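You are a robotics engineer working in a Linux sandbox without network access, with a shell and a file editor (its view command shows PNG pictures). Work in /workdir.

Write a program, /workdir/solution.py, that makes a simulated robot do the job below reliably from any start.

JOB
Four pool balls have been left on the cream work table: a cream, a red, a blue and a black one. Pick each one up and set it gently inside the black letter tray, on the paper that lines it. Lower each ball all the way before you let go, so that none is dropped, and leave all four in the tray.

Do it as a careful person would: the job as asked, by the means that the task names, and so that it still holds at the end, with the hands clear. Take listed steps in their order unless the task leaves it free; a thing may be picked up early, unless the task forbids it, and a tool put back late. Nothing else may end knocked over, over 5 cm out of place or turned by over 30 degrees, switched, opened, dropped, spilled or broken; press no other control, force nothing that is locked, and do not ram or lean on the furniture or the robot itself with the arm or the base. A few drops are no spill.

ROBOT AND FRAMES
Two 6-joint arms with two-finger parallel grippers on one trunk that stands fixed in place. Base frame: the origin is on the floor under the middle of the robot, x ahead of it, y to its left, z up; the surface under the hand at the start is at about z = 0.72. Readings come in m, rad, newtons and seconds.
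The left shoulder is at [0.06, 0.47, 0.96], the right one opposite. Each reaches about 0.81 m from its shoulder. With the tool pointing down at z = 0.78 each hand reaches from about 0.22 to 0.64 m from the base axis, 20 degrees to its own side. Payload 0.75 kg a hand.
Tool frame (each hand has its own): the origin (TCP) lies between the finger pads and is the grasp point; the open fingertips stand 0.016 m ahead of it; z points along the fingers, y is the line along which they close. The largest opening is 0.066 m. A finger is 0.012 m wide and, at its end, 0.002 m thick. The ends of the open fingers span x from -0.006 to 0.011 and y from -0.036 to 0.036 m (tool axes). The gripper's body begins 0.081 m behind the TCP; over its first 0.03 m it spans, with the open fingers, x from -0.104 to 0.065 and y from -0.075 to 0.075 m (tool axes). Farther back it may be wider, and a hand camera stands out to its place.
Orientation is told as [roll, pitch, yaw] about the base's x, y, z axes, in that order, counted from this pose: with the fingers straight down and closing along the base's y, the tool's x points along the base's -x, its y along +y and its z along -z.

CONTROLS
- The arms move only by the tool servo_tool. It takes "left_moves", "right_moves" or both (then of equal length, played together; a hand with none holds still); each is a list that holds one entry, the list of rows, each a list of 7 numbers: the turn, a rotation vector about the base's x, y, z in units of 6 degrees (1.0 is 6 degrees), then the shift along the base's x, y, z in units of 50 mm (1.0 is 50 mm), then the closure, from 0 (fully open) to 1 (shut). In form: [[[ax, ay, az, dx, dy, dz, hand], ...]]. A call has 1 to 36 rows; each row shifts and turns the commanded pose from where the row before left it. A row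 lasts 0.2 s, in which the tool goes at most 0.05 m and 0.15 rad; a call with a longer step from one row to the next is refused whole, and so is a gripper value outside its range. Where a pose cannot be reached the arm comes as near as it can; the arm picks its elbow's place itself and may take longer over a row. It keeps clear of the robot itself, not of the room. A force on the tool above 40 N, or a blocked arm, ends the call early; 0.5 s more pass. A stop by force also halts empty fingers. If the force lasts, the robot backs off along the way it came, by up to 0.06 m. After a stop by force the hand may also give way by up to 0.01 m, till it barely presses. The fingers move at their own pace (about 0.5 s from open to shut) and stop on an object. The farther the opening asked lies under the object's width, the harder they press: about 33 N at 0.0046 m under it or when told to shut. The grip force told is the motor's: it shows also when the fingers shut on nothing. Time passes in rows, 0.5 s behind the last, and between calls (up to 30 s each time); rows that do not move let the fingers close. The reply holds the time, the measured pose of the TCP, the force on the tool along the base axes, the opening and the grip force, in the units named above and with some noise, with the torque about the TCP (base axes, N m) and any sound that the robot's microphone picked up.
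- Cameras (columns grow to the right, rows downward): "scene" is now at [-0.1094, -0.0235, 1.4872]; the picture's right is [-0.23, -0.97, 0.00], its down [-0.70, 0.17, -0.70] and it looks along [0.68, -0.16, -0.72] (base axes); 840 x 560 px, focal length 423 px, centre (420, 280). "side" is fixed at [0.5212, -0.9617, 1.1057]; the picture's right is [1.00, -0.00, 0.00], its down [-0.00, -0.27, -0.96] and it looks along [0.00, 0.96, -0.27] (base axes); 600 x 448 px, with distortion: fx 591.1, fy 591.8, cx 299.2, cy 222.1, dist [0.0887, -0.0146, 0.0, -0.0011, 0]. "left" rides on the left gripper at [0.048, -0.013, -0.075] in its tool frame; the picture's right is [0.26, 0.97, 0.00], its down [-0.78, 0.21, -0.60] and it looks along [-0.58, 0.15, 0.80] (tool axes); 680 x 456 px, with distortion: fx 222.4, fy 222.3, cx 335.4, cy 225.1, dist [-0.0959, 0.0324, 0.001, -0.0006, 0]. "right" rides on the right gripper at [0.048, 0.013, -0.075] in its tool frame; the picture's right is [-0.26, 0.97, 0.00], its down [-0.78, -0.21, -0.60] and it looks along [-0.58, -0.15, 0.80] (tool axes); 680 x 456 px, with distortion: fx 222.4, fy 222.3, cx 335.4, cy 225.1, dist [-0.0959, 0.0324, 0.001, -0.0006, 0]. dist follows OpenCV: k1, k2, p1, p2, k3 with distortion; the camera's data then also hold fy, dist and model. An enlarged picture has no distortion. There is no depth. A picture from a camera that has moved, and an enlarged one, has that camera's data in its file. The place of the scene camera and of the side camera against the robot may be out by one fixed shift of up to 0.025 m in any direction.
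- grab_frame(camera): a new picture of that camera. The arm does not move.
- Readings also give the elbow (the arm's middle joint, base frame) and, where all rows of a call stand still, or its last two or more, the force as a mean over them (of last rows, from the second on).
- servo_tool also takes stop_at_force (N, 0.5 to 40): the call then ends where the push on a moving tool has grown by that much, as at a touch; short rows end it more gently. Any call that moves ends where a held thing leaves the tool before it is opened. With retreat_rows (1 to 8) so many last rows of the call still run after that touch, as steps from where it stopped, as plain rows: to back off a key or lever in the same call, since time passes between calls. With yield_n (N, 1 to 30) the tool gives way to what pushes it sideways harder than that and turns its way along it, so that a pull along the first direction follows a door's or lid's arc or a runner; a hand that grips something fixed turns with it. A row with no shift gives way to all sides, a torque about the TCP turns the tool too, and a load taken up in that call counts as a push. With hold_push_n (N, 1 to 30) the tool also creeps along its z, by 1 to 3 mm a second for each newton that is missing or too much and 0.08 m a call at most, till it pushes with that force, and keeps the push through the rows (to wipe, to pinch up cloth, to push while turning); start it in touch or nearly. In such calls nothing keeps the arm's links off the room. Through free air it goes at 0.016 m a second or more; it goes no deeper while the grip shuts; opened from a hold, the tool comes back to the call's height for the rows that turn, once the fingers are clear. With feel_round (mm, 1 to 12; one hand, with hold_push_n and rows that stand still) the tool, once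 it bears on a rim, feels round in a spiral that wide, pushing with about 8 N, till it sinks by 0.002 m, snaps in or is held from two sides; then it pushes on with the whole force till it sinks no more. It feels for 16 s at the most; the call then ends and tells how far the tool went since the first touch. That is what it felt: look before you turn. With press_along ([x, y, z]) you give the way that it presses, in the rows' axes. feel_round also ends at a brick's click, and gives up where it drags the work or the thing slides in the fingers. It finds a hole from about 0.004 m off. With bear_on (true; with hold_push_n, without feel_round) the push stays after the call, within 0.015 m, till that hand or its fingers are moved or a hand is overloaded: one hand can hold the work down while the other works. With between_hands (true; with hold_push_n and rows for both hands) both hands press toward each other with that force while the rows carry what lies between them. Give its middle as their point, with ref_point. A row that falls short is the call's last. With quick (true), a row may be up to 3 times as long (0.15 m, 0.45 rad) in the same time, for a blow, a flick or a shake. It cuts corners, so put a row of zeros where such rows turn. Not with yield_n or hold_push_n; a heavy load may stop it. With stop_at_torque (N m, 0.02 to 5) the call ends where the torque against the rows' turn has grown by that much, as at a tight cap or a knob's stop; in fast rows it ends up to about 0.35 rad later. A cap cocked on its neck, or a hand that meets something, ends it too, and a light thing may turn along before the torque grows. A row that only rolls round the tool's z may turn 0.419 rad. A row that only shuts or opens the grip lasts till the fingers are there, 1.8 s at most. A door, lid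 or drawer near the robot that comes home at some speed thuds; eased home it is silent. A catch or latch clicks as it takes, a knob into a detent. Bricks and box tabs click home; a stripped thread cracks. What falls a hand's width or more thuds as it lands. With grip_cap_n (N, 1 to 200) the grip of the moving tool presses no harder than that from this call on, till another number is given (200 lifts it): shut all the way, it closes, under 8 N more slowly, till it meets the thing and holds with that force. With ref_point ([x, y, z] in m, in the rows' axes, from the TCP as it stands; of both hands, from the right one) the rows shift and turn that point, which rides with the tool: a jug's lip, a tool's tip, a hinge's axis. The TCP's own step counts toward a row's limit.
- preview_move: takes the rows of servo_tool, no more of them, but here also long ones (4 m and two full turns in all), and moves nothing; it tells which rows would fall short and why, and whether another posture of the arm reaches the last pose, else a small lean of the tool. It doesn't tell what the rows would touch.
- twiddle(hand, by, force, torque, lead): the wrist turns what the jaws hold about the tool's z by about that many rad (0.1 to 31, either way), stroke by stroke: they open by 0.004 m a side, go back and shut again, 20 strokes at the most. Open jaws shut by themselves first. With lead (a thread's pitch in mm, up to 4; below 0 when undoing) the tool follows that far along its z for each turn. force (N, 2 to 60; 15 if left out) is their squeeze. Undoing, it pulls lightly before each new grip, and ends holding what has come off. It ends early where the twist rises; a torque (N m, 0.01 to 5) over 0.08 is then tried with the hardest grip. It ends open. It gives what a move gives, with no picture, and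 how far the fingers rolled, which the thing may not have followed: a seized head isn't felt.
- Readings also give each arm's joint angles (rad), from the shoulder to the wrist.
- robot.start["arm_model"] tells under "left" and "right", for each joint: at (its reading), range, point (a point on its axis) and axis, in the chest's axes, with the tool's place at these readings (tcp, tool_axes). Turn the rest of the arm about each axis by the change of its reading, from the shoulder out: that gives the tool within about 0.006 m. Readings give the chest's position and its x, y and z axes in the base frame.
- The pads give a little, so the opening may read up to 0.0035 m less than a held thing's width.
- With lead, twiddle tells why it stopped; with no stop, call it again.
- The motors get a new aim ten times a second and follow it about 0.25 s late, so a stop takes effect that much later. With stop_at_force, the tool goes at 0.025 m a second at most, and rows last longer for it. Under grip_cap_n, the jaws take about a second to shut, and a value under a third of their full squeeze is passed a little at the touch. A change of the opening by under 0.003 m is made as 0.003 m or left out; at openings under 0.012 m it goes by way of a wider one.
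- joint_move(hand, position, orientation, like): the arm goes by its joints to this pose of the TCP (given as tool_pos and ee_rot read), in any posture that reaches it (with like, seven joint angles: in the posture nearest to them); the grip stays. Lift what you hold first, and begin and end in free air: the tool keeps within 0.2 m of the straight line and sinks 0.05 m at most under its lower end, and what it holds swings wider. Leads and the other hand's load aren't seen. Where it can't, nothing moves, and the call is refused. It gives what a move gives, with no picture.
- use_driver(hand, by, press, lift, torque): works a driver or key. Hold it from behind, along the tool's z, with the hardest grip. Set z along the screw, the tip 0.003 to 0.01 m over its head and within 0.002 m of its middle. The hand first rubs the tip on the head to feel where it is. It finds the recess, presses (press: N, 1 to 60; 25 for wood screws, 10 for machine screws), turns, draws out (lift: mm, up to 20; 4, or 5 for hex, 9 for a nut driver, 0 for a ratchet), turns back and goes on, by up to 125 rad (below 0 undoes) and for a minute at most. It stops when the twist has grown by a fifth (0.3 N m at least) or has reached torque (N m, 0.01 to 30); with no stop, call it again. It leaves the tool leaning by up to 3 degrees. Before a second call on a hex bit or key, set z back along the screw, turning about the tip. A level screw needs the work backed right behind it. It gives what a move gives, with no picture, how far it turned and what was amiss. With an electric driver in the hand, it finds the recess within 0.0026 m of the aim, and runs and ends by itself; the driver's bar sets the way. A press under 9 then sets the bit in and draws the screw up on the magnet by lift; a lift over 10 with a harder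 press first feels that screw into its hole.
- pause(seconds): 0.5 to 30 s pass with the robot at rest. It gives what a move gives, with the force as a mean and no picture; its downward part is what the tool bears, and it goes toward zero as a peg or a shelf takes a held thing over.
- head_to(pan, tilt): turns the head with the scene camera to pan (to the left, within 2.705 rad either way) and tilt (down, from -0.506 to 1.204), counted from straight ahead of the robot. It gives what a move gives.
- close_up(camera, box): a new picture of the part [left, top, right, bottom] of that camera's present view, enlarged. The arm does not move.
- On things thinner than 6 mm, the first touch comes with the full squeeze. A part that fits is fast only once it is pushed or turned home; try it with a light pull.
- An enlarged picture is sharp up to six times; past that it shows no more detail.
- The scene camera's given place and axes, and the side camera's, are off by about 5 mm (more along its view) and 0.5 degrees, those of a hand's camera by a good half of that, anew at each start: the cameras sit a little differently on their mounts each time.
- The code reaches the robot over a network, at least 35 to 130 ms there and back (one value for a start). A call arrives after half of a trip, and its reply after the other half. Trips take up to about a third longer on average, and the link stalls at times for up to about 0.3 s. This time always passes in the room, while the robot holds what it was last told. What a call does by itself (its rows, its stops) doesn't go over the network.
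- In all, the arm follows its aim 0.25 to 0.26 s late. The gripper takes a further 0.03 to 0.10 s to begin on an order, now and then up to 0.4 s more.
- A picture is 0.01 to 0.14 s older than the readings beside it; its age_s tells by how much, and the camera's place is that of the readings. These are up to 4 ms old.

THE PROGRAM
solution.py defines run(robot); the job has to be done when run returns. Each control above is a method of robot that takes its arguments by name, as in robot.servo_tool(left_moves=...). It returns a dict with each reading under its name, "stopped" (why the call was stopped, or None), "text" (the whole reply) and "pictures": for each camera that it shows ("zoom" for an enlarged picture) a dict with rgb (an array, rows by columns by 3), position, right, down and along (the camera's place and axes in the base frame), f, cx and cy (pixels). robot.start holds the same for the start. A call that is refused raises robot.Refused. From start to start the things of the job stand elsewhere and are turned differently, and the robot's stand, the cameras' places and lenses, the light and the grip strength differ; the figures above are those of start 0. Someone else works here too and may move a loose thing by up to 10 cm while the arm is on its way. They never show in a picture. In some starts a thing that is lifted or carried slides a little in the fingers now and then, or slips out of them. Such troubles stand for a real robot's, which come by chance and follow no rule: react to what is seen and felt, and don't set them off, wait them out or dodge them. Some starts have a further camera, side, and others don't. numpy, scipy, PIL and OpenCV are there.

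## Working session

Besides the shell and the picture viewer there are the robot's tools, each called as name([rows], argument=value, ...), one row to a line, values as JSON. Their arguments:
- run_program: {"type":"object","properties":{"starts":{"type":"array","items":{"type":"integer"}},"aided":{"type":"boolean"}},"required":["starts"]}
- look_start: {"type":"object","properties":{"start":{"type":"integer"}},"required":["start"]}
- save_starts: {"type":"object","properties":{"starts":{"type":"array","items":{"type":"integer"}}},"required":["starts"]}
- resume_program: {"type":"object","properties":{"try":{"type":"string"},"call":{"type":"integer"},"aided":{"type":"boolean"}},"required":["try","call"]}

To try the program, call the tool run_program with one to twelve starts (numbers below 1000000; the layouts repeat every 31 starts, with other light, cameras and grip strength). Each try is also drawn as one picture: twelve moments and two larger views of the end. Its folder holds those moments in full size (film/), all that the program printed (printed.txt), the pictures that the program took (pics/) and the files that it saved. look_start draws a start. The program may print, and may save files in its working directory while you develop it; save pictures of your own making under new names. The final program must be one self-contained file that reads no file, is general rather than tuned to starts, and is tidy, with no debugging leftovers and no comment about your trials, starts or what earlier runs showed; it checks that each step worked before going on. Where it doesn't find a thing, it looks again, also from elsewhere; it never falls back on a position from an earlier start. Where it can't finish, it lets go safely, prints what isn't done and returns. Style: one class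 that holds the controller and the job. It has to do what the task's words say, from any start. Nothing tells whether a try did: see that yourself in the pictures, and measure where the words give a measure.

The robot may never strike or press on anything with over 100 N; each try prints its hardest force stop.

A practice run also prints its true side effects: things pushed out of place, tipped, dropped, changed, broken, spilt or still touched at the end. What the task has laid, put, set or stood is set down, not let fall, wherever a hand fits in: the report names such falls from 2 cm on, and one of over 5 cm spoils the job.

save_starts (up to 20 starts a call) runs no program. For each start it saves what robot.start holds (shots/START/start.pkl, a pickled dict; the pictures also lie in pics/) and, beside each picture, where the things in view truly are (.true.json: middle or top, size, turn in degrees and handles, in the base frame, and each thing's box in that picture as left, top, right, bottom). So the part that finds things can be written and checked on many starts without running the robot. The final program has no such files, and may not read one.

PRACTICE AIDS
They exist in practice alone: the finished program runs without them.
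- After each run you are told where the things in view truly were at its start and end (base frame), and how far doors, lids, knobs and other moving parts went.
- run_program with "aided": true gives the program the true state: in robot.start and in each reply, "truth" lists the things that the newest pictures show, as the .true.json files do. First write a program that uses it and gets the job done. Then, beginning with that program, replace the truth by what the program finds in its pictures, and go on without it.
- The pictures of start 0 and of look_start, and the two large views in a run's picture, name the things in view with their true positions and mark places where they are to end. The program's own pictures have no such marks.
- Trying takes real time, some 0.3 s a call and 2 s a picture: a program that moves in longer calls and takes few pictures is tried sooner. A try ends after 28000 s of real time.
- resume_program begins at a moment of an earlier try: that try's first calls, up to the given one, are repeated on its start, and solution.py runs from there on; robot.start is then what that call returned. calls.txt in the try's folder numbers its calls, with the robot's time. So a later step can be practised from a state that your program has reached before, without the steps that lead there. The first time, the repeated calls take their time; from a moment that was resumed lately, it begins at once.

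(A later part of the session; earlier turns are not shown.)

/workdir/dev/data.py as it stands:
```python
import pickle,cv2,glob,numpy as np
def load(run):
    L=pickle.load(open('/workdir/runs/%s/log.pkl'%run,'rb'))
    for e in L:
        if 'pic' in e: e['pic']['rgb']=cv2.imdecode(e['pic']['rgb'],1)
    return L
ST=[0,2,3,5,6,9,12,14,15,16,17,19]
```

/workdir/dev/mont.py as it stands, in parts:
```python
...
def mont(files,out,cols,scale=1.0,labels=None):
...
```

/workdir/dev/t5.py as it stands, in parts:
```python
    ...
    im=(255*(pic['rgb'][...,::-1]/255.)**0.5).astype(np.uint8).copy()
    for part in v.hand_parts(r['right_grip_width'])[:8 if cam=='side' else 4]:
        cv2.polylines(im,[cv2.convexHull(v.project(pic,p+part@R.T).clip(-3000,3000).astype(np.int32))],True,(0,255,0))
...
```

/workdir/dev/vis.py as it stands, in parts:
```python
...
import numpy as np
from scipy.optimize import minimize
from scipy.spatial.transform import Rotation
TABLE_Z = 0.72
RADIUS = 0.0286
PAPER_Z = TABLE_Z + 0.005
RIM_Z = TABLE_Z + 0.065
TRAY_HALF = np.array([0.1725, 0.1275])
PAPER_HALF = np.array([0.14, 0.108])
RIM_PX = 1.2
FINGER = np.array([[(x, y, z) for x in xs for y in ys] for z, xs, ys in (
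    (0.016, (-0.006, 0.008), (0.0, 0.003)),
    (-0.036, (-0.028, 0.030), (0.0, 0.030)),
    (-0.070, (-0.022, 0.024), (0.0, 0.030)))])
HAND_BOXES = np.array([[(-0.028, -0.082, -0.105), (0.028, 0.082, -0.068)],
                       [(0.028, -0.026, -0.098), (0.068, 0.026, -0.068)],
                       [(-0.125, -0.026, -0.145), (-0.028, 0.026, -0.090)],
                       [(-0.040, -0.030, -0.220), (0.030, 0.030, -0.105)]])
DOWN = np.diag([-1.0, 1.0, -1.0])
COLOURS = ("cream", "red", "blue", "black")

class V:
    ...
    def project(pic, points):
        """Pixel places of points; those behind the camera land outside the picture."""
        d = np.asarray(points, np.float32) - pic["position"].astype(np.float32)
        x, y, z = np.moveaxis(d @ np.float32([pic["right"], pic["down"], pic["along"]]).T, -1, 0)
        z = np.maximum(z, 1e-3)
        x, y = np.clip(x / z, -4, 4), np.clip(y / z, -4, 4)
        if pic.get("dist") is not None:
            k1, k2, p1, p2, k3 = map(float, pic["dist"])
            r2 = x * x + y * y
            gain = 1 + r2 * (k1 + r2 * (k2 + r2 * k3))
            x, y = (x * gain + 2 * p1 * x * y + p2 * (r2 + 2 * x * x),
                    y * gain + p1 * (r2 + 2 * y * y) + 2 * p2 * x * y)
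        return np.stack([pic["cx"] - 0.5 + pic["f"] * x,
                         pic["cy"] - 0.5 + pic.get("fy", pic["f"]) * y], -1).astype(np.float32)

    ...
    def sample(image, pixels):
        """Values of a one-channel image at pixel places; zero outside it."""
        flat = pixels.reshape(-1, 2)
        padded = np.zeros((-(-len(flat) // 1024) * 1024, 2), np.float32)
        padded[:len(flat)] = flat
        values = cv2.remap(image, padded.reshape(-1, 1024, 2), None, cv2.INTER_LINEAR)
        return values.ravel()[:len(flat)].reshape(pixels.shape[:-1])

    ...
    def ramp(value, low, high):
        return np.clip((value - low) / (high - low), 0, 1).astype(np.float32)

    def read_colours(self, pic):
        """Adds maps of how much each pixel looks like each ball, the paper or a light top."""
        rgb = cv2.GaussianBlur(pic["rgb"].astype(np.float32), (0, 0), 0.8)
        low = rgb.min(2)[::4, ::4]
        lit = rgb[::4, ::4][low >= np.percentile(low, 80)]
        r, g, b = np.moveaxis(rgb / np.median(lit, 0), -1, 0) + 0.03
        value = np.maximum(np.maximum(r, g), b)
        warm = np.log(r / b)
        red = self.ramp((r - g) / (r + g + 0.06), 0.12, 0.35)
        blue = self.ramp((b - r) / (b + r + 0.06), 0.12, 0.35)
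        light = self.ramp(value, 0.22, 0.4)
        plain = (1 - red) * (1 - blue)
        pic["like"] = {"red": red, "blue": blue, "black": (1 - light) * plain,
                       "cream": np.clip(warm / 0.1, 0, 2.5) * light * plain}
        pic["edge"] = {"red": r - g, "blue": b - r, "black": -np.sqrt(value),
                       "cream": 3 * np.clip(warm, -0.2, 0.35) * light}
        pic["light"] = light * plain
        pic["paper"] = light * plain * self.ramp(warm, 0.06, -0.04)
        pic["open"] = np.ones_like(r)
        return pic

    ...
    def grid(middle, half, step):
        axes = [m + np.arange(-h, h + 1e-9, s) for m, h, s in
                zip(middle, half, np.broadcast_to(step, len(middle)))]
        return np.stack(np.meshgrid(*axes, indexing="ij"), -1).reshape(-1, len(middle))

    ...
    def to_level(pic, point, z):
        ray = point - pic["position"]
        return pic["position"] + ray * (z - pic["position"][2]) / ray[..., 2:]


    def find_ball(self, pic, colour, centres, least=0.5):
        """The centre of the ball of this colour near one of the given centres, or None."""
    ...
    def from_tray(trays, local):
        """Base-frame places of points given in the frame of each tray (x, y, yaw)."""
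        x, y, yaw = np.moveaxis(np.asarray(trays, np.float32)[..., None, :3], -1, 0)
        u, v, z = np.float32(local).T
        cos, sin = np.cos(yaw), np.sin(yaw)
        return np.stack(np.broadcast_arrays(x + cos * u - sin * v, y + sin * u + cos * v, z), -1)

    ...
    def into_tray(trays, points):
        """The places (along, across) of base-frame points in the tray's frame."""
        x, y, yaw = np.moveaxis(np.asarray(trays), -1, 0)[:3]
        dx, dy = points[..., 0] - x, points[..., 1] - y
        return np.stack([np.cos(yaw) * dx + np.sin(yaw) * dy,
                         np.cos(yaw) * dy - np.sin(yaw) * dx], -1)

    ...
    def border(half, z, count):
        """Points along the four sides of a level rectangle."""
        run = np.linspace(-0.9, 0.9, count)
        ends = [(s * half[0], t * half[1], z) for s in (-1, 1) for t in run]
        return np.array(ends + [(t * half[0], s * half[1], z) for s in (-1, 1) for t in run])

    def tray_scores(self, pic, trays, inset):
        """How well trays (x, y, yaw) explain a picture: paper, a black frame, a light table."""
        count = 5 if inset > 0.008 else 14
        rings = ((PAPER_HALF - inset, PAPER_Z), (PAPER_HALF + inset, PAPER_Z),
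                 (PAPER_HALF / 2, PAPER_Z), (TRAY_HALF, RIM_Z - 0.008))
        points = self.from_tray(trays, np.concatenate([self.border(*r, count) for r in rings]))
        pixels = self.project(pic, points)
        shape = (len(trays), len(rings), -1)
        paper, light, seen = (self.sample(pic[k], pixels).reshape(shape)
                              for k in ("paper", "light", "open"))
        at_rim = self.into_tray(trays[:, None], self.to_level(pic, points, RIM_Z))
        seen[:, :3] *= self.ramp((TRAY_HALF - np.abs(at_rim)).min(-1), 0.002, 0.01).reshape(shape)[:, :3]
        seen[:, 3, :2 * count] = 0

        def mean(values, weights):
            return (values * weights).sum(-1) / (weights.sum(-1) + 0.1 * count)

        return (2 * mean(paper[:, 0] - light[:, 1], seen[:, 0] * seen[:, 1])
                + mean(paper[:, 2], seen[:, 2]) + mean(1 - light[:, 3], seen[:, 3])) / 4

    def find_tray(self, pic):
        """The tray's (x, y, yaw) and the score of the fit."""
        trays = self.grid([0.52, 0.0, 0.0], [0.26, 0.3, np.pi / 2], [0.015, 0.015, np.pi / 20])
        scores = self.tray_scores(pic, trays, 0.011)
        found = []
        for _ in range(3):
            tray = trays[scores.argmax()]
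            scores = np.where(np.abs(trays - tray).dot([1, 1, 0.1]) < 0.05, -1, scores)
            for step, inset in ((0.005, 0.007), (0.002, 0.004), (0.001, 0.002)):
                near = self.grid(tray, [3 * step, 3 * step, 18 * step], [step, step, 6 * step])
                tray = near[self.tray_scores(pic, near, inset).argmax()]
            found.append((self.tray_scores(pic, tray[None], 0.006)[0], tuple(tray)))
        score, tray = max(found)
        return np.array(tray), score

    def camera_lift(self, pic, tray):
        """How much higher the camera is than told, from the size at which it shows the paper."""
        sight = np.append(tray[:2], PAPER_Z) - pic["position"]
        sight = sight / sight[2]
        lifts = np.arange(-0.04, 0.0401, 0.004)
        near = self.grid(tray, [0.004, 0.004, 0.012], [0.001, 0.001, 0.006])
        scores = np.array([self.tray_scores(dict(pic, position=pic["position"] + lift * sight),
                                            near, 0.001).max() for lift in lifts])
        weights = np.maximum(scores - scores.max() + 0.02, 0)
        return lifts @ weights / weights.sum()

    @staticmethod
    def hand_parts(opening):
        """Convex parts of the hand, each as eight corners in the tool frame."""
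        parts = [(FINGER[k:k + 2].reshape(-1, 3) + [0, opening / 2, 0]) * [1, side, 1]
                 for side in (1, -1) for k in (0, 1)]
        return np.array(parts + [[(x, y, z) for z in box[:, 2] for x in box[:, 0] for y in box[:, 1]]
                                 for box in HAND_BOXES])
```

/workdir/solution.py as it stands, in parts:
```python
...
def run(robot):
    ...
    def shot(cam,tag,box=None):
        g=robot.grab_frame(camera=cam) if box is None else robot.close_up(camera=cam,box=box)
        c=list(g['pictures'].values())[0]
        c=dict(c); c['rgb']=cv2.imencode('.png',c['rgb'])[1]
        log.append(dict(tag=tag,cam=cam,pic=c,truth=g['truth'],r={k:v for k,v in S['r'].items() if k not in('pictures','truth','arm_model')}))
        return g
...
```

View /workdir/dev/m1.png

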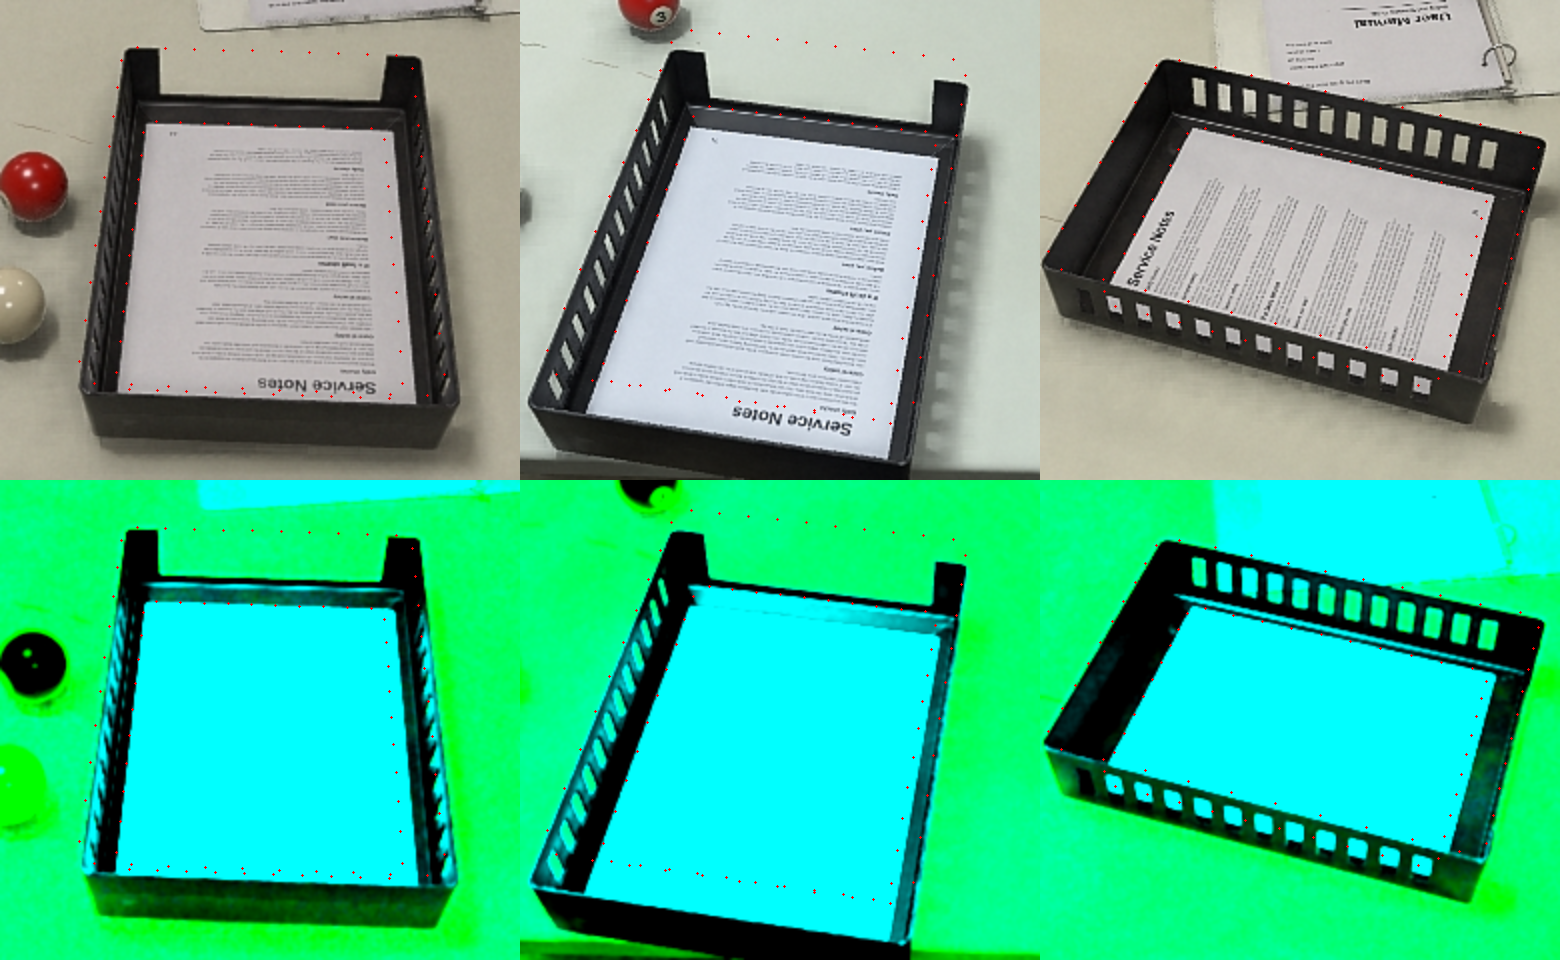

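```bash
cd /workdir/dev; python3 - <<'E'
s=open('vis.py').read()
a=s.index('    def tray_scores'); b=s.index('    def find_tray')
s=s[:a]+'''    def tray_scores(self, pic, trays, inset):
        """How well trays (x, y, yaw) explain a picture: a light sheet within black walls."""
        count = 5 if inset > 0.008 else 14
        mouth = TRAY_HALF - 0.003
        rings = ((PAPER_HALF - inset, PAPER_Z), (PAPER_HALF + inset, PAPER_Z),
                 (mouth - inset, RIM_Z), (mouth + inset, RIM_Z),
                 (PAPER_HALF / 2, PAPER_Z), (TRAY_HALF, RIM_Z - 0.008))
        points = self.from_tray(trays, np.concatenate([self.border(*r, count) for r in rings]))
        points = points.reshape(len(trays), len(rings), -1, 3)
        pixels = self.project(pic, points)
        value, seen = self.sample(pic["value"], pixels), self.sample(pic["open"], pixels)

        def within(ring, half, z):
            local = self.into_tray(trays[:, None], self.to_level(pic, points[:, ring], z))
            return self.ramp((half - np.abs(local)).min(-1), 0.0, 0.006)

        def mean(values, weights):
            return (values * weights).sum(-1) / (weights.sum(-1) + 0.1 * count)

        inner, outer = np.hstack([value[:, 0], value[:, 2]]), np.hstack([value[:, 1], value[:, 3]])
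        edge = mean(np.clip((inner - outer) / (0.6 * inner + 0.05), -0.3, 1),
                    np.hstack([seen[:, 0] * seen[:, 1] * within(1, mouth, RIM_Z),
                               seen[:, 2] * seen[:, 3] * within(3, PAPER_HALF, PAPER_Z)]))
        paper = mean(self.sample(pic["paper"], pixels[:, 4]), seen[:, 4])
        walls = mean(self.ramp(value[:, 5, 2 * count:], 0.7, 0.4), seen[:, 5, 2 * count:])
        return (2 * edge + paper + walls) / 4

'''+s[b:]
s=s.replace('''        pic["light"] = light * plain
''','''        pic["value"] = value.astype(np.float32)
''').replace('pic["paper"] = light * plain * self.ramp(warm, 0.06, -0.04)','pic["paper"] = self.ramp(value, 0.35, 0.55) * plain * self.ramp(warm, 0.06, -0.04)')
s=s.replace('(-0.036, (-0.028, 0.030), (0.0, 0.030))','(-0.044, (-0.030, 0.028), (0.0, 0.030))')
s=s.replace('near, 0.001)','near, 0.0015)')
open('vis.py','w').write(s)
E
python3 t5.py
```

```text
0 [-3. -4.] yaw -0.1 sc 0.84 0.92 lift -18 | [-0.5  2.9] | [-0.4  3.3] | [ 1.8 -0.4] | [2.2 1.2] over [-1.  0.] 0.89 over [0. 0.] 0.82 1.3
2 [-5. -9.] yaw -0.7 sc 0.97 0.97 lift -16 | [5. 3.] | [3.1 0.1] | [0.8 1.3] | [-0.5  0.5] over [ 0. -0.] 0.87 over [0. 1.] 0.92 1.2
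3 [10.  1.] yaw -0.2 sc 0.76 0.94 lift -25 | [0.4 0.7] | [-0.  0.] | [ 3.9 -2.4] | [ 5.4 -3.6] over [1. 0.] 0.90 over [-1.  0.] 0.90 1.1
5 [ 7. -4.] yaw -0.3 sc 0.86 0.85 lift -7 | [-1.8  1.5] | [-0.5  1.5] | [-0.8 -1.3] | [-0.5 -1.7] over [-15.  -1.] 0.77 over [0. 0.] 0.79 1.2
6 [4. 3.] yaw -0.4 sc 0.89 0.95 lift -20 | [3.  1.1] | [2.7 0.6] | [ 0.8 -0.8] | [-0.3 -0.5] over [0. 0.] 0.84 over [0. 0.] 0.84 1.2
9 [-3. 14.] yaw 0.6 sc 0.95 0.93 lift -22 | [ 1.6 -0.1] | [0.8 0.6] | [2.  3.3] | [0.7 4.5] over [-1. -0.] 0.85 over [ 0. -0.] 0.82 1.2
12 [ 7. 15.] yaw 0.7 sc 0.86 0.96 lift -22 | [ 0.3 -0.2] | [0.5 0.4] | [ 0.8 -1.2] | [ 0.1 -0.4] over [-1. -2.] 0.85 over [0. 0.] 0.87 1.2
14 [11. -6.] yaw 0.3 sc 0.96 0.96 lift -14 | [-0.1  0.1] | [-1.3 -0.6] | [ 2.4 -1.4] | [ 3.1 -1.3] over [0. 0.] 0.86 over [-1.  0.] 0.84 1.2
15 [-9. -2.] yaw -0.2 sc 0.84 0.95 lift -17 | [3.5 1.4] | [5.5 0.8] | [0.6 0.9] | [0.7 0.4] over [0. 1.] 0.89 over [0. 0.] 0.87 1.3
16 [0. 4.] yaw 0.3 sc 0.96 0.96 lift -9 | [1.2 1.1] | [ 1.  -0.7] | [ 0.7 -3. ] | [-0.4 -3.2] over [0. 0.] 0.86 over [-1.  0.] 0.78 1.2
17 [-7.  5.] yaw -0.3 sc 0.97 0.94 lift -14 | [ 4.4 -0.4] | [-0.  -2.4] | [-1.   1.5] | [-5.7  2. ] over [-1.  0.] 0.86 over [0. 0.] 0.84 1.3
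19 [  3. -15.] yaw -0.2 sc 0.97 0.95 lift -10 | [0.1 1.8] | [-1.3  0.9] | [1.7 0.8] | [2.6 0.5] over [-1.  0.] 0.87 over [-1.  0.] 0.85 1.1
```

```bash
cd /workdir/dev; cat > ctl.py <<'E'

    def __init__(self, robot):
        self.robot = robot
        self.now = robot.start
        self.closure = {hand: 0.0 for hand in SIDES}
        self.arms = {hand: self.measure_arm(hand) for hand in SIDES}
        self.shift = np.zeros(3)
        self.tray = None
        self.balls = {}
        self.hand_points = self.skin(self.hand_parts(OPENING))

    def measure_arm(self, hand):
        """Shoulder, link lengths and the upper arm's lowest slope, from the robot's own model."""
        model = self.robot.start["arm_model"][hand]
        shoulder, elbow, wrist = np.array(model["point"])[[1, 3, 5]]
        upper = elbow - shoulder
        slope = np.arctan2(upper[2], upper @ np.cross(model["axis"][1], UP))
        chest = np.array(self.now["chest position"])
        return {"shoulder": chest + shoulder @ np.array(self.now["chest axes"]),
                "upper": np.linalg.norm(upper), "fore": np.linalg.norm(wrist - elbow),
                "tool": np.linalg.norm(model["tcp"] - wrist),
                "lowest": slope - (model["range"][1][1] - model["at"][1])}

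    @staticmethod
    def axes(heading, lean):
        """Tool axes with level jaws and the fingers leant from the vertical toward a heading."""
        angles = np.stack(np.broadcast_arrays(-lean, heading), -1)
        turns = Rotation.from_euler("yz", angles.reshape(-1, 2)).as_matrix()
        return turns.reshape(angles.shape[:-1] + (3, 3)) @ DOWN

    def pose(self, hand):
        return (np.array(self.now[f"{hand}_tool_pos"]),
                Rotation.from_euler("xyz", self.now[f"{hand}_ee_rot"]).as_matrix() @ DOWN)

    def servo(self, hand, steps, **options):
        """Plays steps of (turn, shift) in rad and m; tells whether they ran to their end."""
        rows = [[*map(float, step / ROW_UNITS), self.closure[hand]] for step in steps]
        for first in range(0, len(rows), 36):
            self.now = self.robot.servo_tool(**{f"{hand}_moves": [rows[first:first + 36]]}, **options)
            if self.now["stopped"]:
                return False
        return True

    def move(self, hand, target, aim=None, speed=0.2):
        """Moves the TCP in an eased straight line, turning to the aim (heading, lean) if given."""
        start, axes = self.pose(hand)
        first = np.array([np.arctan2(-axes[0, 1], axes[1, 1]), np.arctan2(-axes[2, 0], -axes[2, 2])])
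        turn = np.zeros(2) if aim is None else np.array(aim) - first
        count = int(np.ceil(1.5 * max(np.linalg.norm(target - start) / (speed * ROW_S),
                                      np.linalg.norm(turn) / 0.12, 0.1)))
        done = np.linspace(0, 1, count + 1)[:, None]
        done = done * done * (3 - 2 * done)
        path = Rotation.from_matrix(self.axes(*(first + done * turn).T))
        turns = (path[1:] * path[:-1].inv()).as_rotvec()
        if aim is not None:
            turns += (path[0] * Rotation.from_matrix(axes).inv()).as_rotvec() / max(count, 1)
        if not self.servo(hand, np.hstack([turns, np.diff(done, axis=0) * (target - start)])):
            raise RuntimeError(f"the {hand} arm was stopped: {self.now['stopped']}")
        if np.linalg.norm(self.pose(hand)[0] - target) > 0.03:
            raise RuntimeError(f"the {hand} arm fell short of its aim")

    def set_grip(self, hand, closure):
        self.closure[hand] = closure
        self.servo(hand, np.zeros((3, 6)))

    def holding(self, hand):
        return self.closure[hand] > 0.5 and self.now[f"{hand}_grip_width"] > 1.5 * RADIUS

    def rise(self, hand, height):
        position = self.pose(hand)[0]
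        if position[2] < height - 0.01:
            self.move(hand, np.append(position[:2], height), speed=0.1)

    def park(self, hand):
        target = PARK * [1, SIDES[hand], 1]
        if np.linalg.norm(self.pose(hand)[0] - target) > 0.03:
            self.rise(hand, TRAVEL_Z)
            self.move(hand, target, (0.0, 0.0))

    def hide(self, pic, parts, margin):
        """Marks the pixels that these convex parts of the robot may cover."""
        for part in parts:
            pixels = np.clip(self.project(pic, part), -4000, 4000).astype(np.int32)
            cv2.fillConvexPoly(pic["open"], cv2.convexHull(pixels), 0.0)
        pic["open"] = cv2.erode(pic["open"], np.ones((2 * margin + 1,) * 2, np.uint8))

    def hand_picture(self, hand):
        pic = self.read_colours(dict(self.robot.grab_frame(camera=hand)["pictures"][hand]))
        position, axes = self.pose(hand)
        fingers = self.hand_parts(self.now[f"{hand}_grip_width"])[:4]
        self.hide(pic, position + fingers @ axes.T, 4)
        return pic

    def head_picture(self, whole=False):
        if whole:
            pic = self.robot.grab_frame(camera="scene")["pictures"]["scene"]
        else:
            lens = self.robot.start["pictures"]["scene"]
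            middle = np.array([lens["cx"], lens["cy"]])
            half = middle * min(0.8 * lens["f"] / lens["cx"], 1)
            box = [int(v) for v in (*(middle - half), *(middle + half))]
            pic = self.robot.close_up(camera="scene", box=box)["pictures"]["zoom"]
        pic = self.read_colours(dict(pic, position=pic["position"] + self.shift))
        cube = self.grid([0, 0, 0], [0.035] * 3, 0.07)
        parts = []
        for hand, arm in self.arms.items():
            position, axes = self.pose(hand)
            joints = [arm["shoulder"], self.now[f"{hand}_elbow"], position - arm["tool"] * axes[:, 2]]
            parts += [np.vstack([cube + a, cube + b]) for a, b in zip(joints, joints[1:])]
            parts += list(position + self.hand_parts(self.now[f"{hand}_grip_width"]) @ axes.T)
            if self.holding(hand):
                parts.append(position + cube * 0.7)
        self.hide(pic, parts, 5)
        return pic

    def rest_z(self, ball):
        return RADIUS + (PAPER_Z if self.in_tray(ball) else TABLE_Z)

    def in_tray(self, ball):
        return bool(np.all(np.abs(self.into_tray(self.tray, ball)) < TRAY_HALF - 0.01))

    def survey(self, colours, whole=False):
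        """Updates the tray and these balls from the head camera; gives the colours it saw."""
        pic = self.head_picture(whole)
        tray, score = self.find_tray(pic)
        self.note('tray',tray,score)
        if score > 0.6 and self.tray is None:
            self.shift[2] = self.camera_lift(pic, tray)
            pic["position"] = pic["position"] + self.shift
            tray, score = self.find_tray(pic)
        if score > 0.6:
            self.tray = tray
        if self.tray is None:
            raise RuntimeError("the tray was not found")
        seen = []
        for colour in colours:
            ball = self.find_ball(pic, colour, self.grid([0.6, 0, TABLE_Z + RADIUS], [0.42, 0.85, 0], 0.005))
            if ball is not None:
                self.balls[colour] = self.to_level(pic, ball, self.rest_z(ball))
                seen.append(colour)
                self.note(colour,self.balls[colour],self.q)
            else: self.note(colour,'unseen')
        return seen

    def realign(self, offset):
        """Shifts what the head camera found so that it agrees with what a hand found."""
        offset = offset * [1, 1, 0]
        self.shift += offset
        self.tray = self.tray + offset
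        self.balls = {colour: ball + offset for colour, ball in self.balls.items()}

    @staticmethod
    def skin(parts):
        """Points along the edges of the fingers and of the hand's lower parts."""
        edges = [(a, b) for a in range(8) for b in range(a) if a ^ b in (1, 2, 4)]
        points = [np.linspace(part[a], part[b], int(np.linalg.norm(part[a] - part[b]) / 0.015) + 2)
                  for part in parts[:7] for a, b in edges]
        points = np.unique(np.vstack(points).round(3), axis=0)
        return points[points[:, 2] > -0.095].astype(np.float32)

    def reach_margin(self, hand, places, axes):
        """The angle by which the shoulder and the elbow stay short of their ends."""
        arm = self.arms[hand]
        wrist = places - arm["tool"] * axes[..., 2] - arm["shoulder"]
        length = np.linalg.norm(wrist, axis=-1)
        cosine = (arm["upper"] ** 2 + length ** 2 - arm["fore"] ** 2) / (2 * arm["upper"] * length)
        bend = np.arccos(np.clip(cosine, -1, 1))
        margin = np.minimum(np.arcsin(wrist[..., 2] / length) + bend - arm["lowest"], bend - 0.12)
        return np.where(np.hypot(wrist[..., 0], wrist[..., 1]) > 0.16, margin, -1)

    def clearance(self, points, balls):
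        """The least distance of each set of points from the tray's walls, the stand and balls."""
        over = np.abs(self.into_tray(np.float32(self.tray), points)) - np.float32(TRAY_HALF)
        beside = np.linalg.norm(np.maximum(over, 0), axis=-1) - np.minimum(over.max(-1), 0)
        gaps = np.hypot(beside, np.maximum(points[..., 2] - RIM_Z, 0))
        gaps = np.minimum(gaps, np.maximum(points[..., 0] - STAND_X, points[..., 2] - STAND_Z))
        for ball in balls:
            gaps = np.minimum(gaps, np.linalg.norm(points - np.float32(ball), axis=-1) - RADIUS)
        return gaps.min(-1)

    def best_aims(self, hand, places, balls, wanted):
        """For each place the cheapest aim (heading, lean) and its cost, by reach and room."""
        radial = places - self.arms[hand]["shoulder"]
        swings = np.radians(np.arange(-100, 101, 10))
        leans = np.radians(np.arange(0, 51, 2.5))
        headings = np.arctan2(radial[:, 1], radial[:, 0])[:, None] + swings
        margins = self.reach_margin(hand, places[:, None, None], self.axes(headings[..., None], leans))
        costs = 2 * leans ** 2 + 20 * np.maximum(0.06 - margins, 0) + 100 * (margins < 0) * (1 - margins)
        leans, costs = leans[costs.argmin(-1)], costs.min(-1) + 0.3 * np.abs(swings)
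        axes = np.float32(self.axes(headings, leans))
        points = np.float32(places)[:, None, None] + self.hand_points @ np.swapaxes(axes, -1, -2)
        room = np.min([self.clearance(points - back * axes[..., None, :, 2], balls)
                       for back in (0.0, 0.02)], axis=0)
        costs = costs + 10 * (np.maximum(wanted - room, 0) / wanted) ** 2
        best = np.arange(len(places)), costs.argmin(-1)
        self.room=room[best]
        return np.stack([headings[best], leans[best]], -1), costs[best]

    def others(self, colour):
        return [ball for name, ball in self.balls.items() if name != colour]

    def plan_grasp(self, colour):
        """The (cost, hand, aim) of the best way to take a ball."""
        plans = []
        for hand in SIDES:
            aims, costs = self.best_aims(hand, self.balls[colour][None], self.others(colour), 0.025)
            plans.append((costs[0], hand, aims[0]))
        return min(plans, key=lambda plan: plan[0])

    def plan_spot(self, hand, colour):
        """A spot on the paper and an aim for the held ball that leave room for those to come."""
        local = self.grid([0, 0, PAPER_Z + RADIUS], [0.105, 0.075, 0], 0.015)
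        spots = self.from_tray(self.tray, local).astype(float)
        placed = [ball for ball in self.others(colour) if self.in_tray(ball)]
        hands = [hand] + [self.plan_grasp(name)[1] for name, ball in self.balls.items()
                          if name != colour and not self.in_tray(ball)]

        def crowding(points):
            gaps = np.linalg.norm(spots[:, None] - np.reshape(points, (-1, 3)), axis=-1)
            return (2 * (np.maximum(0.125 - gaps, 0) / 0.04) ** 2 + 50 * (gaps < 0.075)).sum(1)

        brink = np.maximum(0.05 - (PAPER_HALF - np.abs(local[:, :2])), 0).sum(1) * 30
        plans = {name: self.best_aims(name, spots, self.others(colour), 0.03) for name in set(hands)}
        rng = np.random.default_rng(0)
        best = (np.inf, None)
        for _ in range(30):
            chosen = list(rng.integers(len(spots), size=len(hands)))
            for _ in range(4):
                for k, name in enumerate(hands):
                    rest = placed + [spots[i] for j, i in enumerate(chosen) if j != k]
                    chosen[k] = (plans[name][1] + brink + crowding(rest)).argmin()
            total = sum((plans[name][1] + brink + crowding(placed + [spots[j] for j in chosen[:k]]))[i]
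                        for k, (name, i) in enumerate(zip(hands, chosen)))
            best = min(best, (total, chosen))
        own = [i for name, i in zip(hands, best[1]) if name == hand]
        i = max(own, key=lambda i: np.linalg.norm(spots[i] - self.arms[hand]["shoulder"]))
        self.note('spot',local[i],spots[i],np.degrees(plans[hand][0][i]),plans[hand][1][i],best[0])
        return spots[i], plans[hand][0][i]

    def sight(self, hand, colour, expected, spread):
        """Where the hand's camera shows the ball, or None."""
        centres = self.grid(expected, [spread, spread, 0], 0.004)
        ball = self.find_ball(self.hand_picture(hand), colour, centres, 0.35)
        p,R=self.pose(hand)
        if ball is not None: self.note('  sight',colour,'tool',(ball-p)@R*1000,'at',ball*1000,self.q)
        else: self.note('  sight',colour,'none')
        return ball

    def pick(self, colour):
        _, hand, aim = self.plan_grasp(colour)
        self.note('PICK',colour,hand,np.degrees(aim),_)
        along = self.axes(*aim)[:, 2]
        self.move(hand, self.balls[colour] - along * (TRAVEL_Z - self.balls[colour][2]) / -along[2], aim)
        ball = self.sight(hand, colour, self.balls[colour], 0.14)
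        seen = colour in self.survey(COLOURS)
        for standoff in (0.07, 0.04, 0.04, 0.04, 0.02, 0.0, 0.0):
            position, axes = self.pose(hand)
            error = (ball - position) @ axes - GRASP - [0, 0, standoff]
            if np.all(np.abs(error) < [0.0015, 0.0012, 0.003]):
                continue
            self.move(hand, position + axes @ error, speed=0.06)
            ball = self.sight(hand, colour, ball, 0.02)
        self.note('offset',ball-self.balls[colour])
        self.realign(ball - self.balls[colour])
        self.set_grip(hand, 1.0)
        self.note('grip',self.now[hand+'_grip_width'],self.now[hand+'_gripper_force'],self.pose(hand)[0])
        ball = self.sight(hand, colour, ball, 0.012)
        self.move(hand, self.pose(hand)[0]+[0,0,0.01], speed=0.05)
        self.rise(hand, CARRY_Z)
        ball = self.sight(hand, colour, self.pose(hand)[0], 0.012)
        return hand

    def place(self, hand, colour):
        self.survey([c for c in COLOURS if c!=colour])
        spot, aim = self.plan_spot(hand, colour)
        along = self.axes(*aim)[:, 2]
        self.move(hand, spot - along * (CARRY_Z - spot[2]) / -along[2], aim, speed=0.1)
        self.survey([c for c in COLOURS if c!=colour])
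        self.sight(hand, colour, self.pose(hand)[0], 0.012)
        self.move(hand, spot - along*0.035, speed=0.06)
        self.move(hand, spot + [0,0,0.014], speed=0.04)
        for k in range(13):
            self.servo(hand,[np.array([0,0,0,0,0,-0.002])])
            self.note('   down',k,self.pose(hand)[0]*1000,self.now[hand+'_ft_force'],self.now[hand+'_ee_rot'],self.now[hand+'_grip_width'],self.now['stopped'])
            if k%3==0: self.sight(hand, colour, self.pose(hand)[0], 0.012)
        self.set_grip(hand,0.08)
        self.note('   open',self.pose(hand)[0]*1000,self.now[hand+'_ft_force'],self.now[hand+'_grip_width'])
        self.sight(hand, colour, self.pose(hand)[0], 0.02)
        self.set_grip(hand,0.0)
        ball=self.sight(hand, colour, self.pose(hand)[0], 0.02)
        self.move(hand, self.pose(hand)[0]-along*0.04, speed=0.04)
        self.sight(hand, colour, spot, 0.05)
        self.rise(hand,TRAVEL_Z)
        self.sight(hand, colour, spot, 0.08)
        self.balls[colour]=spot

    def work(self):
        for hand in SIDES:
            self.park(hand)
        self.now = self.robot.head_to(pan=0.0, tilt=0.87)
        self.survey(COLOURS)
        for _ in range(4):
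            todo=[c for c in self.balls if not self.in_tray(self.balls[c])]
            if not todo: break
            colour=min(todo,key=lambda c:self.plan_grasp(c)[0])
            hand=self.pick(colour)
            self.place(hand,colour)
            self.park(hand)
            self.survey(COLOURS)

    def note(self,*a):
        def f(x):
            if isinstance(x,(np.ndarray,tuple,list)): return '['+' '.join(f(y) for y in x)+']'
            if isinstance(x,(float,np.floating)): return '%.1f'%x if abs(x)>=2 else '%.3f'%x
            return str(x)
        print('%.0f'%self.now['time_s'],*map(f,a))


def run(robot):
    V(robot).work()
E
cat > build.py <<'E'
s=open('/workdir/dev/vis.py').read()
s=s.replace('COLOURS =','''UP = np.array([0.0, 0.0, 1.0])
SIDES = {"left": 1, "right": -1}
OPENING = 0.066
ROW_S = 0.2
ROW_UNITS = np.array([np.radians(6)] * 3 + [0.05] * 3)
PARK = np.array([0.34, 0.54, 1.0])
TRAVEL_Z = 0.86
CARRY_Z = 0.845
STAND_X, STAND_Z = 0.18, 0.84
GRASP = np.array([0.001, 0.0, -0.001])
COLOURS =''')
open('/workdir/solution.py','w').write(s+open('/workdir/dev/ctl.py').read())
E
python3 build.py; cd ..; python3 -c "
import solution as S,pickle,numpy as np,json,time
class R: pass
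for s in (3,15,2,6,17):
    r=R(); r.start=pickle.load(open('shots/%d/start.pkl'%s,'rb'))
    v=S.V(r)
    if s==3: print(v.arms,len(v.hand_points))
    T=json.load(open('shots/%d/pics/000_scene.true.json'%s))['things']
    v.balls=dict(zip(S.COLOURS,[np.array(t['centre']) for t in T if 'ball' in t['name']]))
    t=[t for t in T if 'tray' in t['name']][0]; v.tray=np.array(t['centre'][:2]+[np.radians(t['yaw']+90)])
    for _ in range(4):
        t0=time.time()
        c=min([c for c in v.balls if not v.in_tray(v.balls[c])],key=lambda c:v.plan_grasp(c)[0])
        co,h,a=v.plan_grasp(c); v.best_aims(h,v.balls[c][None],v.others(c),0.025); print(s,c,h,round(co,2),np.degrees(a).round(),v.room.round(3),end=' ')
        sp,a=v.plan_spot(h,c); v.best_aims(h,sp[None],v.others(c),0.03); v.balls[c]=sp; print('      room',v.room.round(3),round(time.time()-t0,1))
"
```

```text
{'left': {'shoulder': array([0.059994, 0.469988, 0.96    ]), 'upper': np.float64(0.3059131085782366), 'fore': np.float64(0.29998188278627763), 'tool': np.float64(0.1997154475747933), 'lowest': np.float64(0.1530030182283375)}, 'right': {'shoulder': array([ 0.059806, -0.470012,  0.96    ]), 'upper': np.float64(0.3058847168460693), 'fore': np.float64(0.2999477621186729), 'tool': np.float64(0.1997114668715845), 'lowest': np.float64(0.15294033583938194)}} 186
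3 cream left 0.0 [-29.   0.] [0.05] 0 spot [0.015 -0.075 0.754] [0.600 0.010 0.754] [-50.4 45.0] 10.9 18.5
      room [0.001] 0.4
3 blue right 0.0 [18.  0.] [0.025] 0 spot [-0.030 0.030 0.754] [0.616 -0.103 0.754] [23.4 25.0] 1.928 7.3
      room [0.018] 0.4
3 black right 0.38 [11. 25.] [0.051] 0 spot [0.075 0.060 0.754] [0.507 -0.105 0.754] [79.3 0.000] 0.210 5.3
      room [0.03] 0.4
3 red left 1.23 [-24.  45.] [0.071] 0 spot [0.105 -0.045 0.754] [0.505 0.005 0.754] [-16.3 20.0] 2.8 4.7
      room [0.015] 0.2
15 black right 0.0 [7. 0.] [0.112] 0 spot [-0.075 0.000 0.754] [0.611 -0.049 0.754] [37.4 35.0] 0.904 6.3
      room [0.026] 0.4
15 blue right 0.16 [66.  0.] [0.028] 0 spot [0.015 -0.060 0.754] [0.524 0.016 0.754] [56.3 27.5] 0.513 5.6
      room [0.032] 0.4
15 cream left 0.38 [-90.   0.] [0.022] 0 spot [0.060 0.045 0.754] [0.474 -0.087 0.754] [-53.4 35.0] 4.0 7.6
      room [0.013] 0.2
15 red left 0.97 [-26.  40.] [0.032] 0 spot [0.105 -0.045 0.754] [0.433 0.005 0.754] [-1.214 5.0] 0.930 3.5
      room [0.022] 0.2
2 blue right 0.0 [32.  0.] [0.053] 0 spot [-0.075 -0.060 0.754] [0.549 -0.105 0.754] [-3.3 10.0] 0.285 1.875
      room [0.029] 0.4
2 red left 0.01 [-26.   0.] [0.024] 0 spot [0.045 -0.045 0.754] [0.570 0.014 0.754] [-41.8 32.5] 0.644 1.530
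      room [0.03] 0.4
2 black right 0.26 [71.  0.] [0.027] 0 spot [-0.075 0.060 0.754] [0.435 -0.070 0.754] [-3.2 0.000] 0.297 0.865
      room [0.028] 0.4
2 cream left 1.6 [-3.  0.] [0.016] 0 spot [0.075 0.060 0.754] [0.479 0.073 0.754] [-23.5 0.000] 0.105 0.477
      room [0.034] 0.2
6 blue right 0.0 [18.  0.] [0.043] 0 spot [-0.045 -0.060 0.754] [0.507 0.011 0.754] [57.1 22.5] 0.364 1.519
      room [0.029] 0.4
6 black right 0.0 [3. 0.] [0.19] 0 spot [-0.075 0.060 0.754] [0.533 -0.110 0.754] [77.3 2.5] 0.230 1.094
      room [0.029] 0.4
6 cream left 0.21 [-84.   0.] [0.03] 0 spot [0.045 0.060 0.754] [0.413 -0.105 0.754] [-58.5 27.5] 0.461 0.802
      room [0.031] 0.2
6 red left 0.26 [-86.   0.] [0.029] 0 spot [0.075 -0.060 0.754] [0.387 0.016 0.754] [-84.2 0.000] 0.157 0.250
      room [0.034] 0.2
17 cream left 0.0 [-20.   0.] [0.045] 0 spot [-0.075 -0.060 0.754] [0.499 0.127 0.754] [-88.0 0.000] 0.262 1.535
      room [0.031] 0.4
17 blue right 0.0 [27.  0.] [0.12] 0 spot [-0.045 0.060 0.754] [0.451 0.013 0.754] [71.0 10.0] 0.713 1.214
      room [0.023] 0.4
17 black right 0.14 [16. 15.] [0.162] 0 spot [0.075 0.060 0.754] [0.333 0.031 0.754] [71.5 0.000] 0.052 0.438
      room [0.032] 0.4
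17 red left 1.65 [-11.  40.] [0.019] 0 spot [0.060 -0.060 0.754] [0.366 0.148 0.754] [-86.5 0.000] 0.214 0.295
      room [0.029] 0.2
```

```bash
cd /workdir/dev; python3 - <<'E'
s=open('vis.py').read()
a=s.index('FINGER ='); b=s.index('DOWN =')
s=s[:a]+'''FINGER = np.array([[(x, y, z) for x in xs for y in ys] for z, xs, ys in (
    (0.016, (-0.006, 0.008), (0.0, 0.003)),
    (-0.046, (-0.028, 0.028), (0.0, 0.028)),
    (-0.081, (-0.020, 0.022), (0.0, 0.028)))])
HAND_BOXES = np.array([[(-0.024, -0.076, -0.108), (0.026, 0.076, -0.081)],
                       [(0.040, -0.024, -0.098), (0.065, 0.024, -0.074)],
                       [(-0.120, -0.026, -0.150), (-0.028, 0.026, -0.103)],
                       [(-0.040, -0.030, -0.220), (0.030, 0.030, -0.105)]])
'''+s[b:]
open('vis.py','w').write(s)
E
cat > t7.py <<'E'
from data import *; from vis import *; from base import pose; from mont import *
v=V()
L=pickle.load(open('../runs/002_start0/log.pkl','rb'))
ims=[]
for i,cam in((0,'side'),(1,'side')):
    r,g=L[i]; pic=dict(g['pictures'][cam]); p,R=pose(r,'right')
    pic['position']=pic['position']+[-0.001,0,-0.0155]
    im=cv2.resize((255*(pic['rgb'][...,::-1]/255.)**0.5).astype(np.uint8)[60:340,140:460],None,fx=2.5,fy=2.5)
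    for part in v.hand_parts(r['right_grip_width']):
        cv2.polylines(im,[cv2.convexHull(((v.project(pic,p+part@R.T)-[139.5,59.5])*2.5).astype(np.int32))],True,(0,255,0))
    ims.append(im)
mont(ims,'m1.png',2,0.9)
E
python3 t7.py
```

```text
(no output)
```

View /workdir/dev/m1.png

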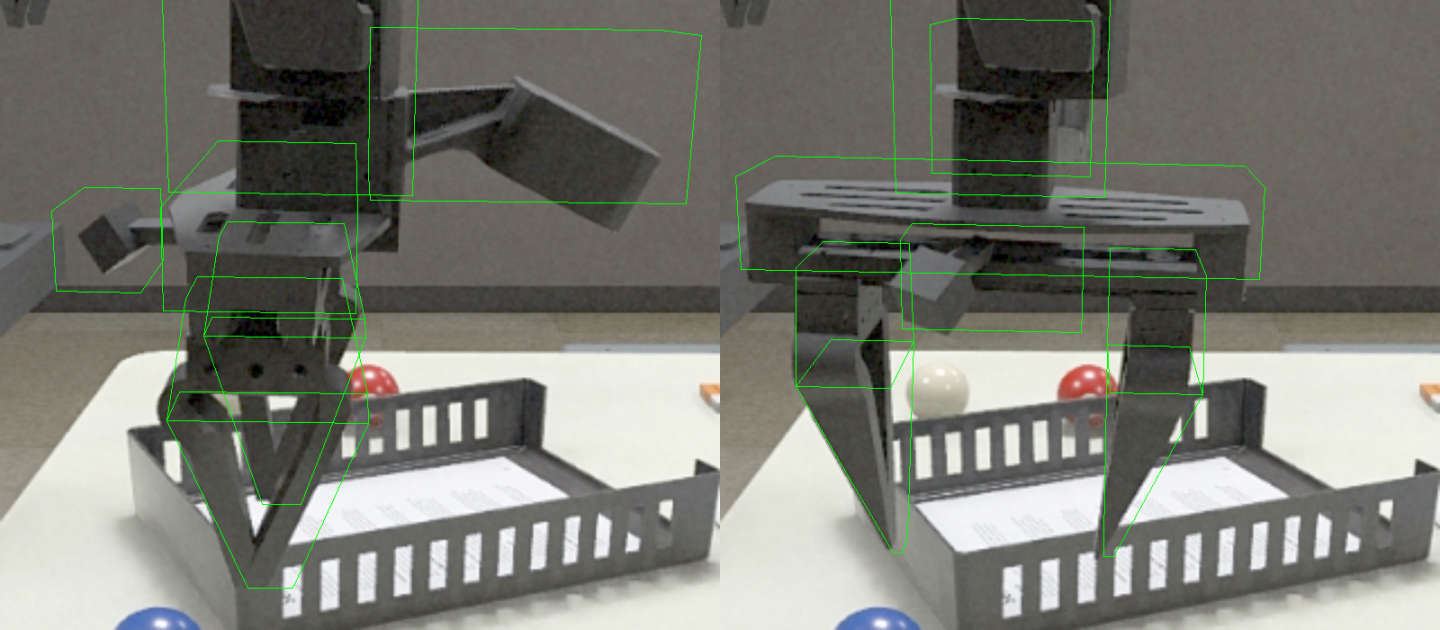

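```bash
cd /workdir/dev; python3 - <<'E'
s=open('vis.py').read()
s=s.replace('[(0.040, -0.024, -0.098), (0.065, 0.024, -0.074)]','[(0.040, -0.026, -0.098), (0.062, 0.0, -0.077)]')
s=s.replace('def hand_parts(opening):','def hand_parts(hand, opening):').replace('''                                 for box in HAND_BOXES])''','''                                 for box in HAND_BOXES]) * [1, SIDES[hand], 1]''')
open('vis.py','w').write(s)
s=open('ctl.py').read()
s=s.replace('self.hand_parts(self.now','self.hand_parts(hand, self.now')
s=s.replace('self.hand_points = self.skin(self.hand_parts(OPENING))','self.skins = {hand: self.skin(self.hand_parts(hand, OPENING)) for hand in SIDES}')
s=s.replace('self.hand_points @','self.skins[hand] @')
a=s.index('    def plan_spot'); b=s.index('    def sight')
s=s[:a]+'''    def plan_spot(self, hand, colour):
        """A spot on the paper and an aim for the held ball that leave room for those to come."""
        local = self.grid([0, 0, PAPER_Z + RADIUS], [0.105, 0.075, 0], 0.015)
        spots = self.from_tray(self.tray, local).astype(float)
        placed = [ball for ball in self.others(colour) if self.in_tray(ball)]
        hands = [hand] + [self.plan_grasp(name)[1] for name, ball in self.balls.items()
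                          if name != colour and not self.in_tray(ball)]

        def crowding(points):
            gaps = cdist(spots, np.reshape(points, (-1, 3)))
            return (np.maximum(0.115 - gaps, 0) / 0.04) ** 2 + 50 * (gaps < 0.072)

        brink = 30 * np.maximum(0.05 - (PAPER_HALF - np.abs(local[:, :2])), 0).sum(1)
        aims, far, alone, blocked = {}, {}, {}, {}
        for name in set(hands):
            aims[name], costs = self.best_aims(name, spots, self.others(colour), 0.025)
            far[name] = np.linalg.norm(spots - self.arms[name]["shoulder"], axis=1)
            alone[name] = costs + brink + 5 * far[name] + crowding(placed).sum(1)
            points = spots[:, None] + self.skins[name] @ np.swapaxes(self.axes(*aims[name].T), 1, 2)
            room = np.array([cdist(skin, spots).min(0) for skin in points]) - RADIUS
            blocked[name] = 10 * (np.maximum(0.025 - room, 0) / 0.025) ** 2
        pair = {}
        for a in aims:
            for b in aims:
                cost = blocked[a] * (far[a][:, None] <= far[a]) if a == b else blocked[a] / 2
                back = cost if a == b else blocked[b] / 2
                pair[a, b] = cost + back.T + crowding(spots)

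        def options(k, chosen, among):
            return alone[hands[k]] + sum(pair[hands[k], hands[j]][:, chosen[j]] for j in among if j != k)

        plans, order = [], range(len(hands))
        for chosen in np.random.default_rng(0).integers(len(spots), size=(200, len(hands))).tolist():
            for k in list(order) * 4:
                chosen[k] = options(k, chosen, order).argmin()
            plans.append((sum(options(k, chosen, range(k))[chosen[k]] for k in order), chosen))
        own = [i for name, i in zip(hands, min(plans)[1]) if name == hand]
        best = max(own, key=lambda i: far[hand][i])
        self.note('spot',local[best],spots[best],np.degrees(aims[hand][best]),min(plans)[0])
        return spots[best], aims[hand][best]

'''+s[b:]
open('ctl.py','w').write(s)
s=open('vis.py').read()
s=s.replace('from scipy.optimize import minimize','from scipy.spatial.distance import cdist')
open('vis.py','w').write(s)
E
python3 build.py; cd ..; cat > dev/plantest.py <<'E'
import sys; sys.path.insert(0,'/workdir')
import solution as S,pickle,numpy as np,json,time
class R: pass
C=[c for c in vars(S).values() if isinstance(c,type) and c.__module__=='solution'][0]
C.note=lambda *a:None
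for s in range(20):
    r=R(); r.start=pickle.load(open('/workdir/shots/%d/start.pkl'%s,'rb'))
    v=C(r)
    T=json.load(open('/workdir/shots/%d/pics/000_scene.true.json'%s))['things']
    v.balls=dict(zip(S.COLOURS,[np.array(t['centre']) for t in T if 'ball' in t['name']]))
    t=[t for t in T if 'tray' in t['name']][0]; v.tray=np.array(t['centre'][:2]+[np.radians(t['yaw']+90)])
    line=''
    def room(h,p,a,c):
        ax=v.axes(*a); return min(v.clearance(p+v.skins[h]@ax.T-b*ax[:,2],v.others(c)) for b in (0,.02))*1000
    for _ in range(4):
        c=min([c for c in v.balls if not v.in_tray(v.balls[c])],key=lambda c:v.plan_grasp(c)[0])
        co,h,a=v.plan_grasp(c); line+=' | %s %2.0f° %3.0f'%(c[:4],np.degrees(a[1]),room(h,v.balls[c],a,c))
        sp,a=v.plan_spot(h,c); line+=' > %2.0f° %2.0f'%(np.degrees(a[1]),room(h,sp,a,c)); v.balls[c]=sp
    print(s,line)
E
python3 dev/plantest.py
```

```text
0  | crea  0°  66 > 32° 12 | red  0°  55 > 22° 18 | blue  0°  31 > 18° 22 | blac  0°  97 >  0° 25
1  | crea  0° 134 >  2° 26 | red  0°  27 >  0° 24 | blac  0°  30 > 15° 26 | blue  0°  28 >  0° 24
2  | red  0°  27 > 20° 33 | blue  0°  57 >  0° 24 | blac  0°  29 >  0° 24 | crea  0°  23 >  0° 24
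3  | crea  0°  59 > 50° 14 | blue  0°  28 > 20° 23 | blac 25°  54 >  0° 24 | red 45°  80 > 20° 21
4  | crea  0°  57 > 45° 21 | blue  0°  89 > 20° 22 | blac  0° 148 >  0° 22 | red 30°  22 > 15° 20
5  | crea  0°  39 > 35° 23 | blue  0°  74 > 12° 25 | blac  0° 194 >  0° 23 | red  5°  24 >  5° 24
6  | blue  0°  44 >  0° 24 | blac  0° 199 >  0° 25 | crea  0°  24 > 12° 27 | red  0°  32 >  0° 24
7  | crea  0°  50 >  0° 29 | red  0°  68 >  0° 30 | blac  0° 123 > 10° 24 | blue  0°  24 >  0° 24
8  | crea  0°  64 > 20° 24 | red  0°  84 >  0° 24 | blac  0°  24 > 18° 25 | blue  0°  27 >  0° 24
9  | blue  0° 141 >  7° 25 | blac  0° 148 >  0° 25 | red  2°  42 >  0° 26 | crea  0°  26 >  0° 24
10  | crea  0°  38 >  0° 24 | blue  0°  68 >  7° 27 | blac  0° 103 >  0° 25 | red  0°  28 >  0° 23
11  | red  0°  29 >  7° 25 | blue  0°  59 > 15° 24 | blac  0° 188 >  0° 23 | crea  0°  25 >  0° 25
12  | crea  0°  50 > 25° 30 | red  0°  35 >  0° 26 | blue  0°  62 >  0° 28 | blac  0°  23 >  0° 39
13  | crea  0°  58 > 10° 25 | blue  0°  33 >  5° 24 | blac  0° 123 >  0° 23 | red  0°  24 >  0° 26
14  | crea  0°  37 > 12° 24 | red  0°  88 >  0° 23 | blue  0°  58 >  2° 23 | blac 35°  87 >  0° 26
15  | blac  0° 121 >  7° 26 | blue  0°  31 >  0° 25 | crea  0°  25 > 25° 22 | red 40°  35 >  5° 26
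16  | crea  0°  48 >  0° 34 | red  0° 136 >  0° 26 | blue  0°  28 >  2° 24 | blac 25°  58 >  0° 38
17  | crea  0°  54 >  0° 24 | blue  0° 153 > 10° 24 | blac 15° 170 >  0° 25 | red 40°  22 >  0° 23
18  | crea  0°  81 > 20° 23 | red  0° 101 >  0° 24 | blue  0°  62 > 22° 24 | blac  0° 121 >  0° 23
19  | crea  0°  70 > 10° 26 | red  0° 127 >  0° 27 | blue  0°  31 > 18° 25 | blac  0°  84 >  0° 24
```

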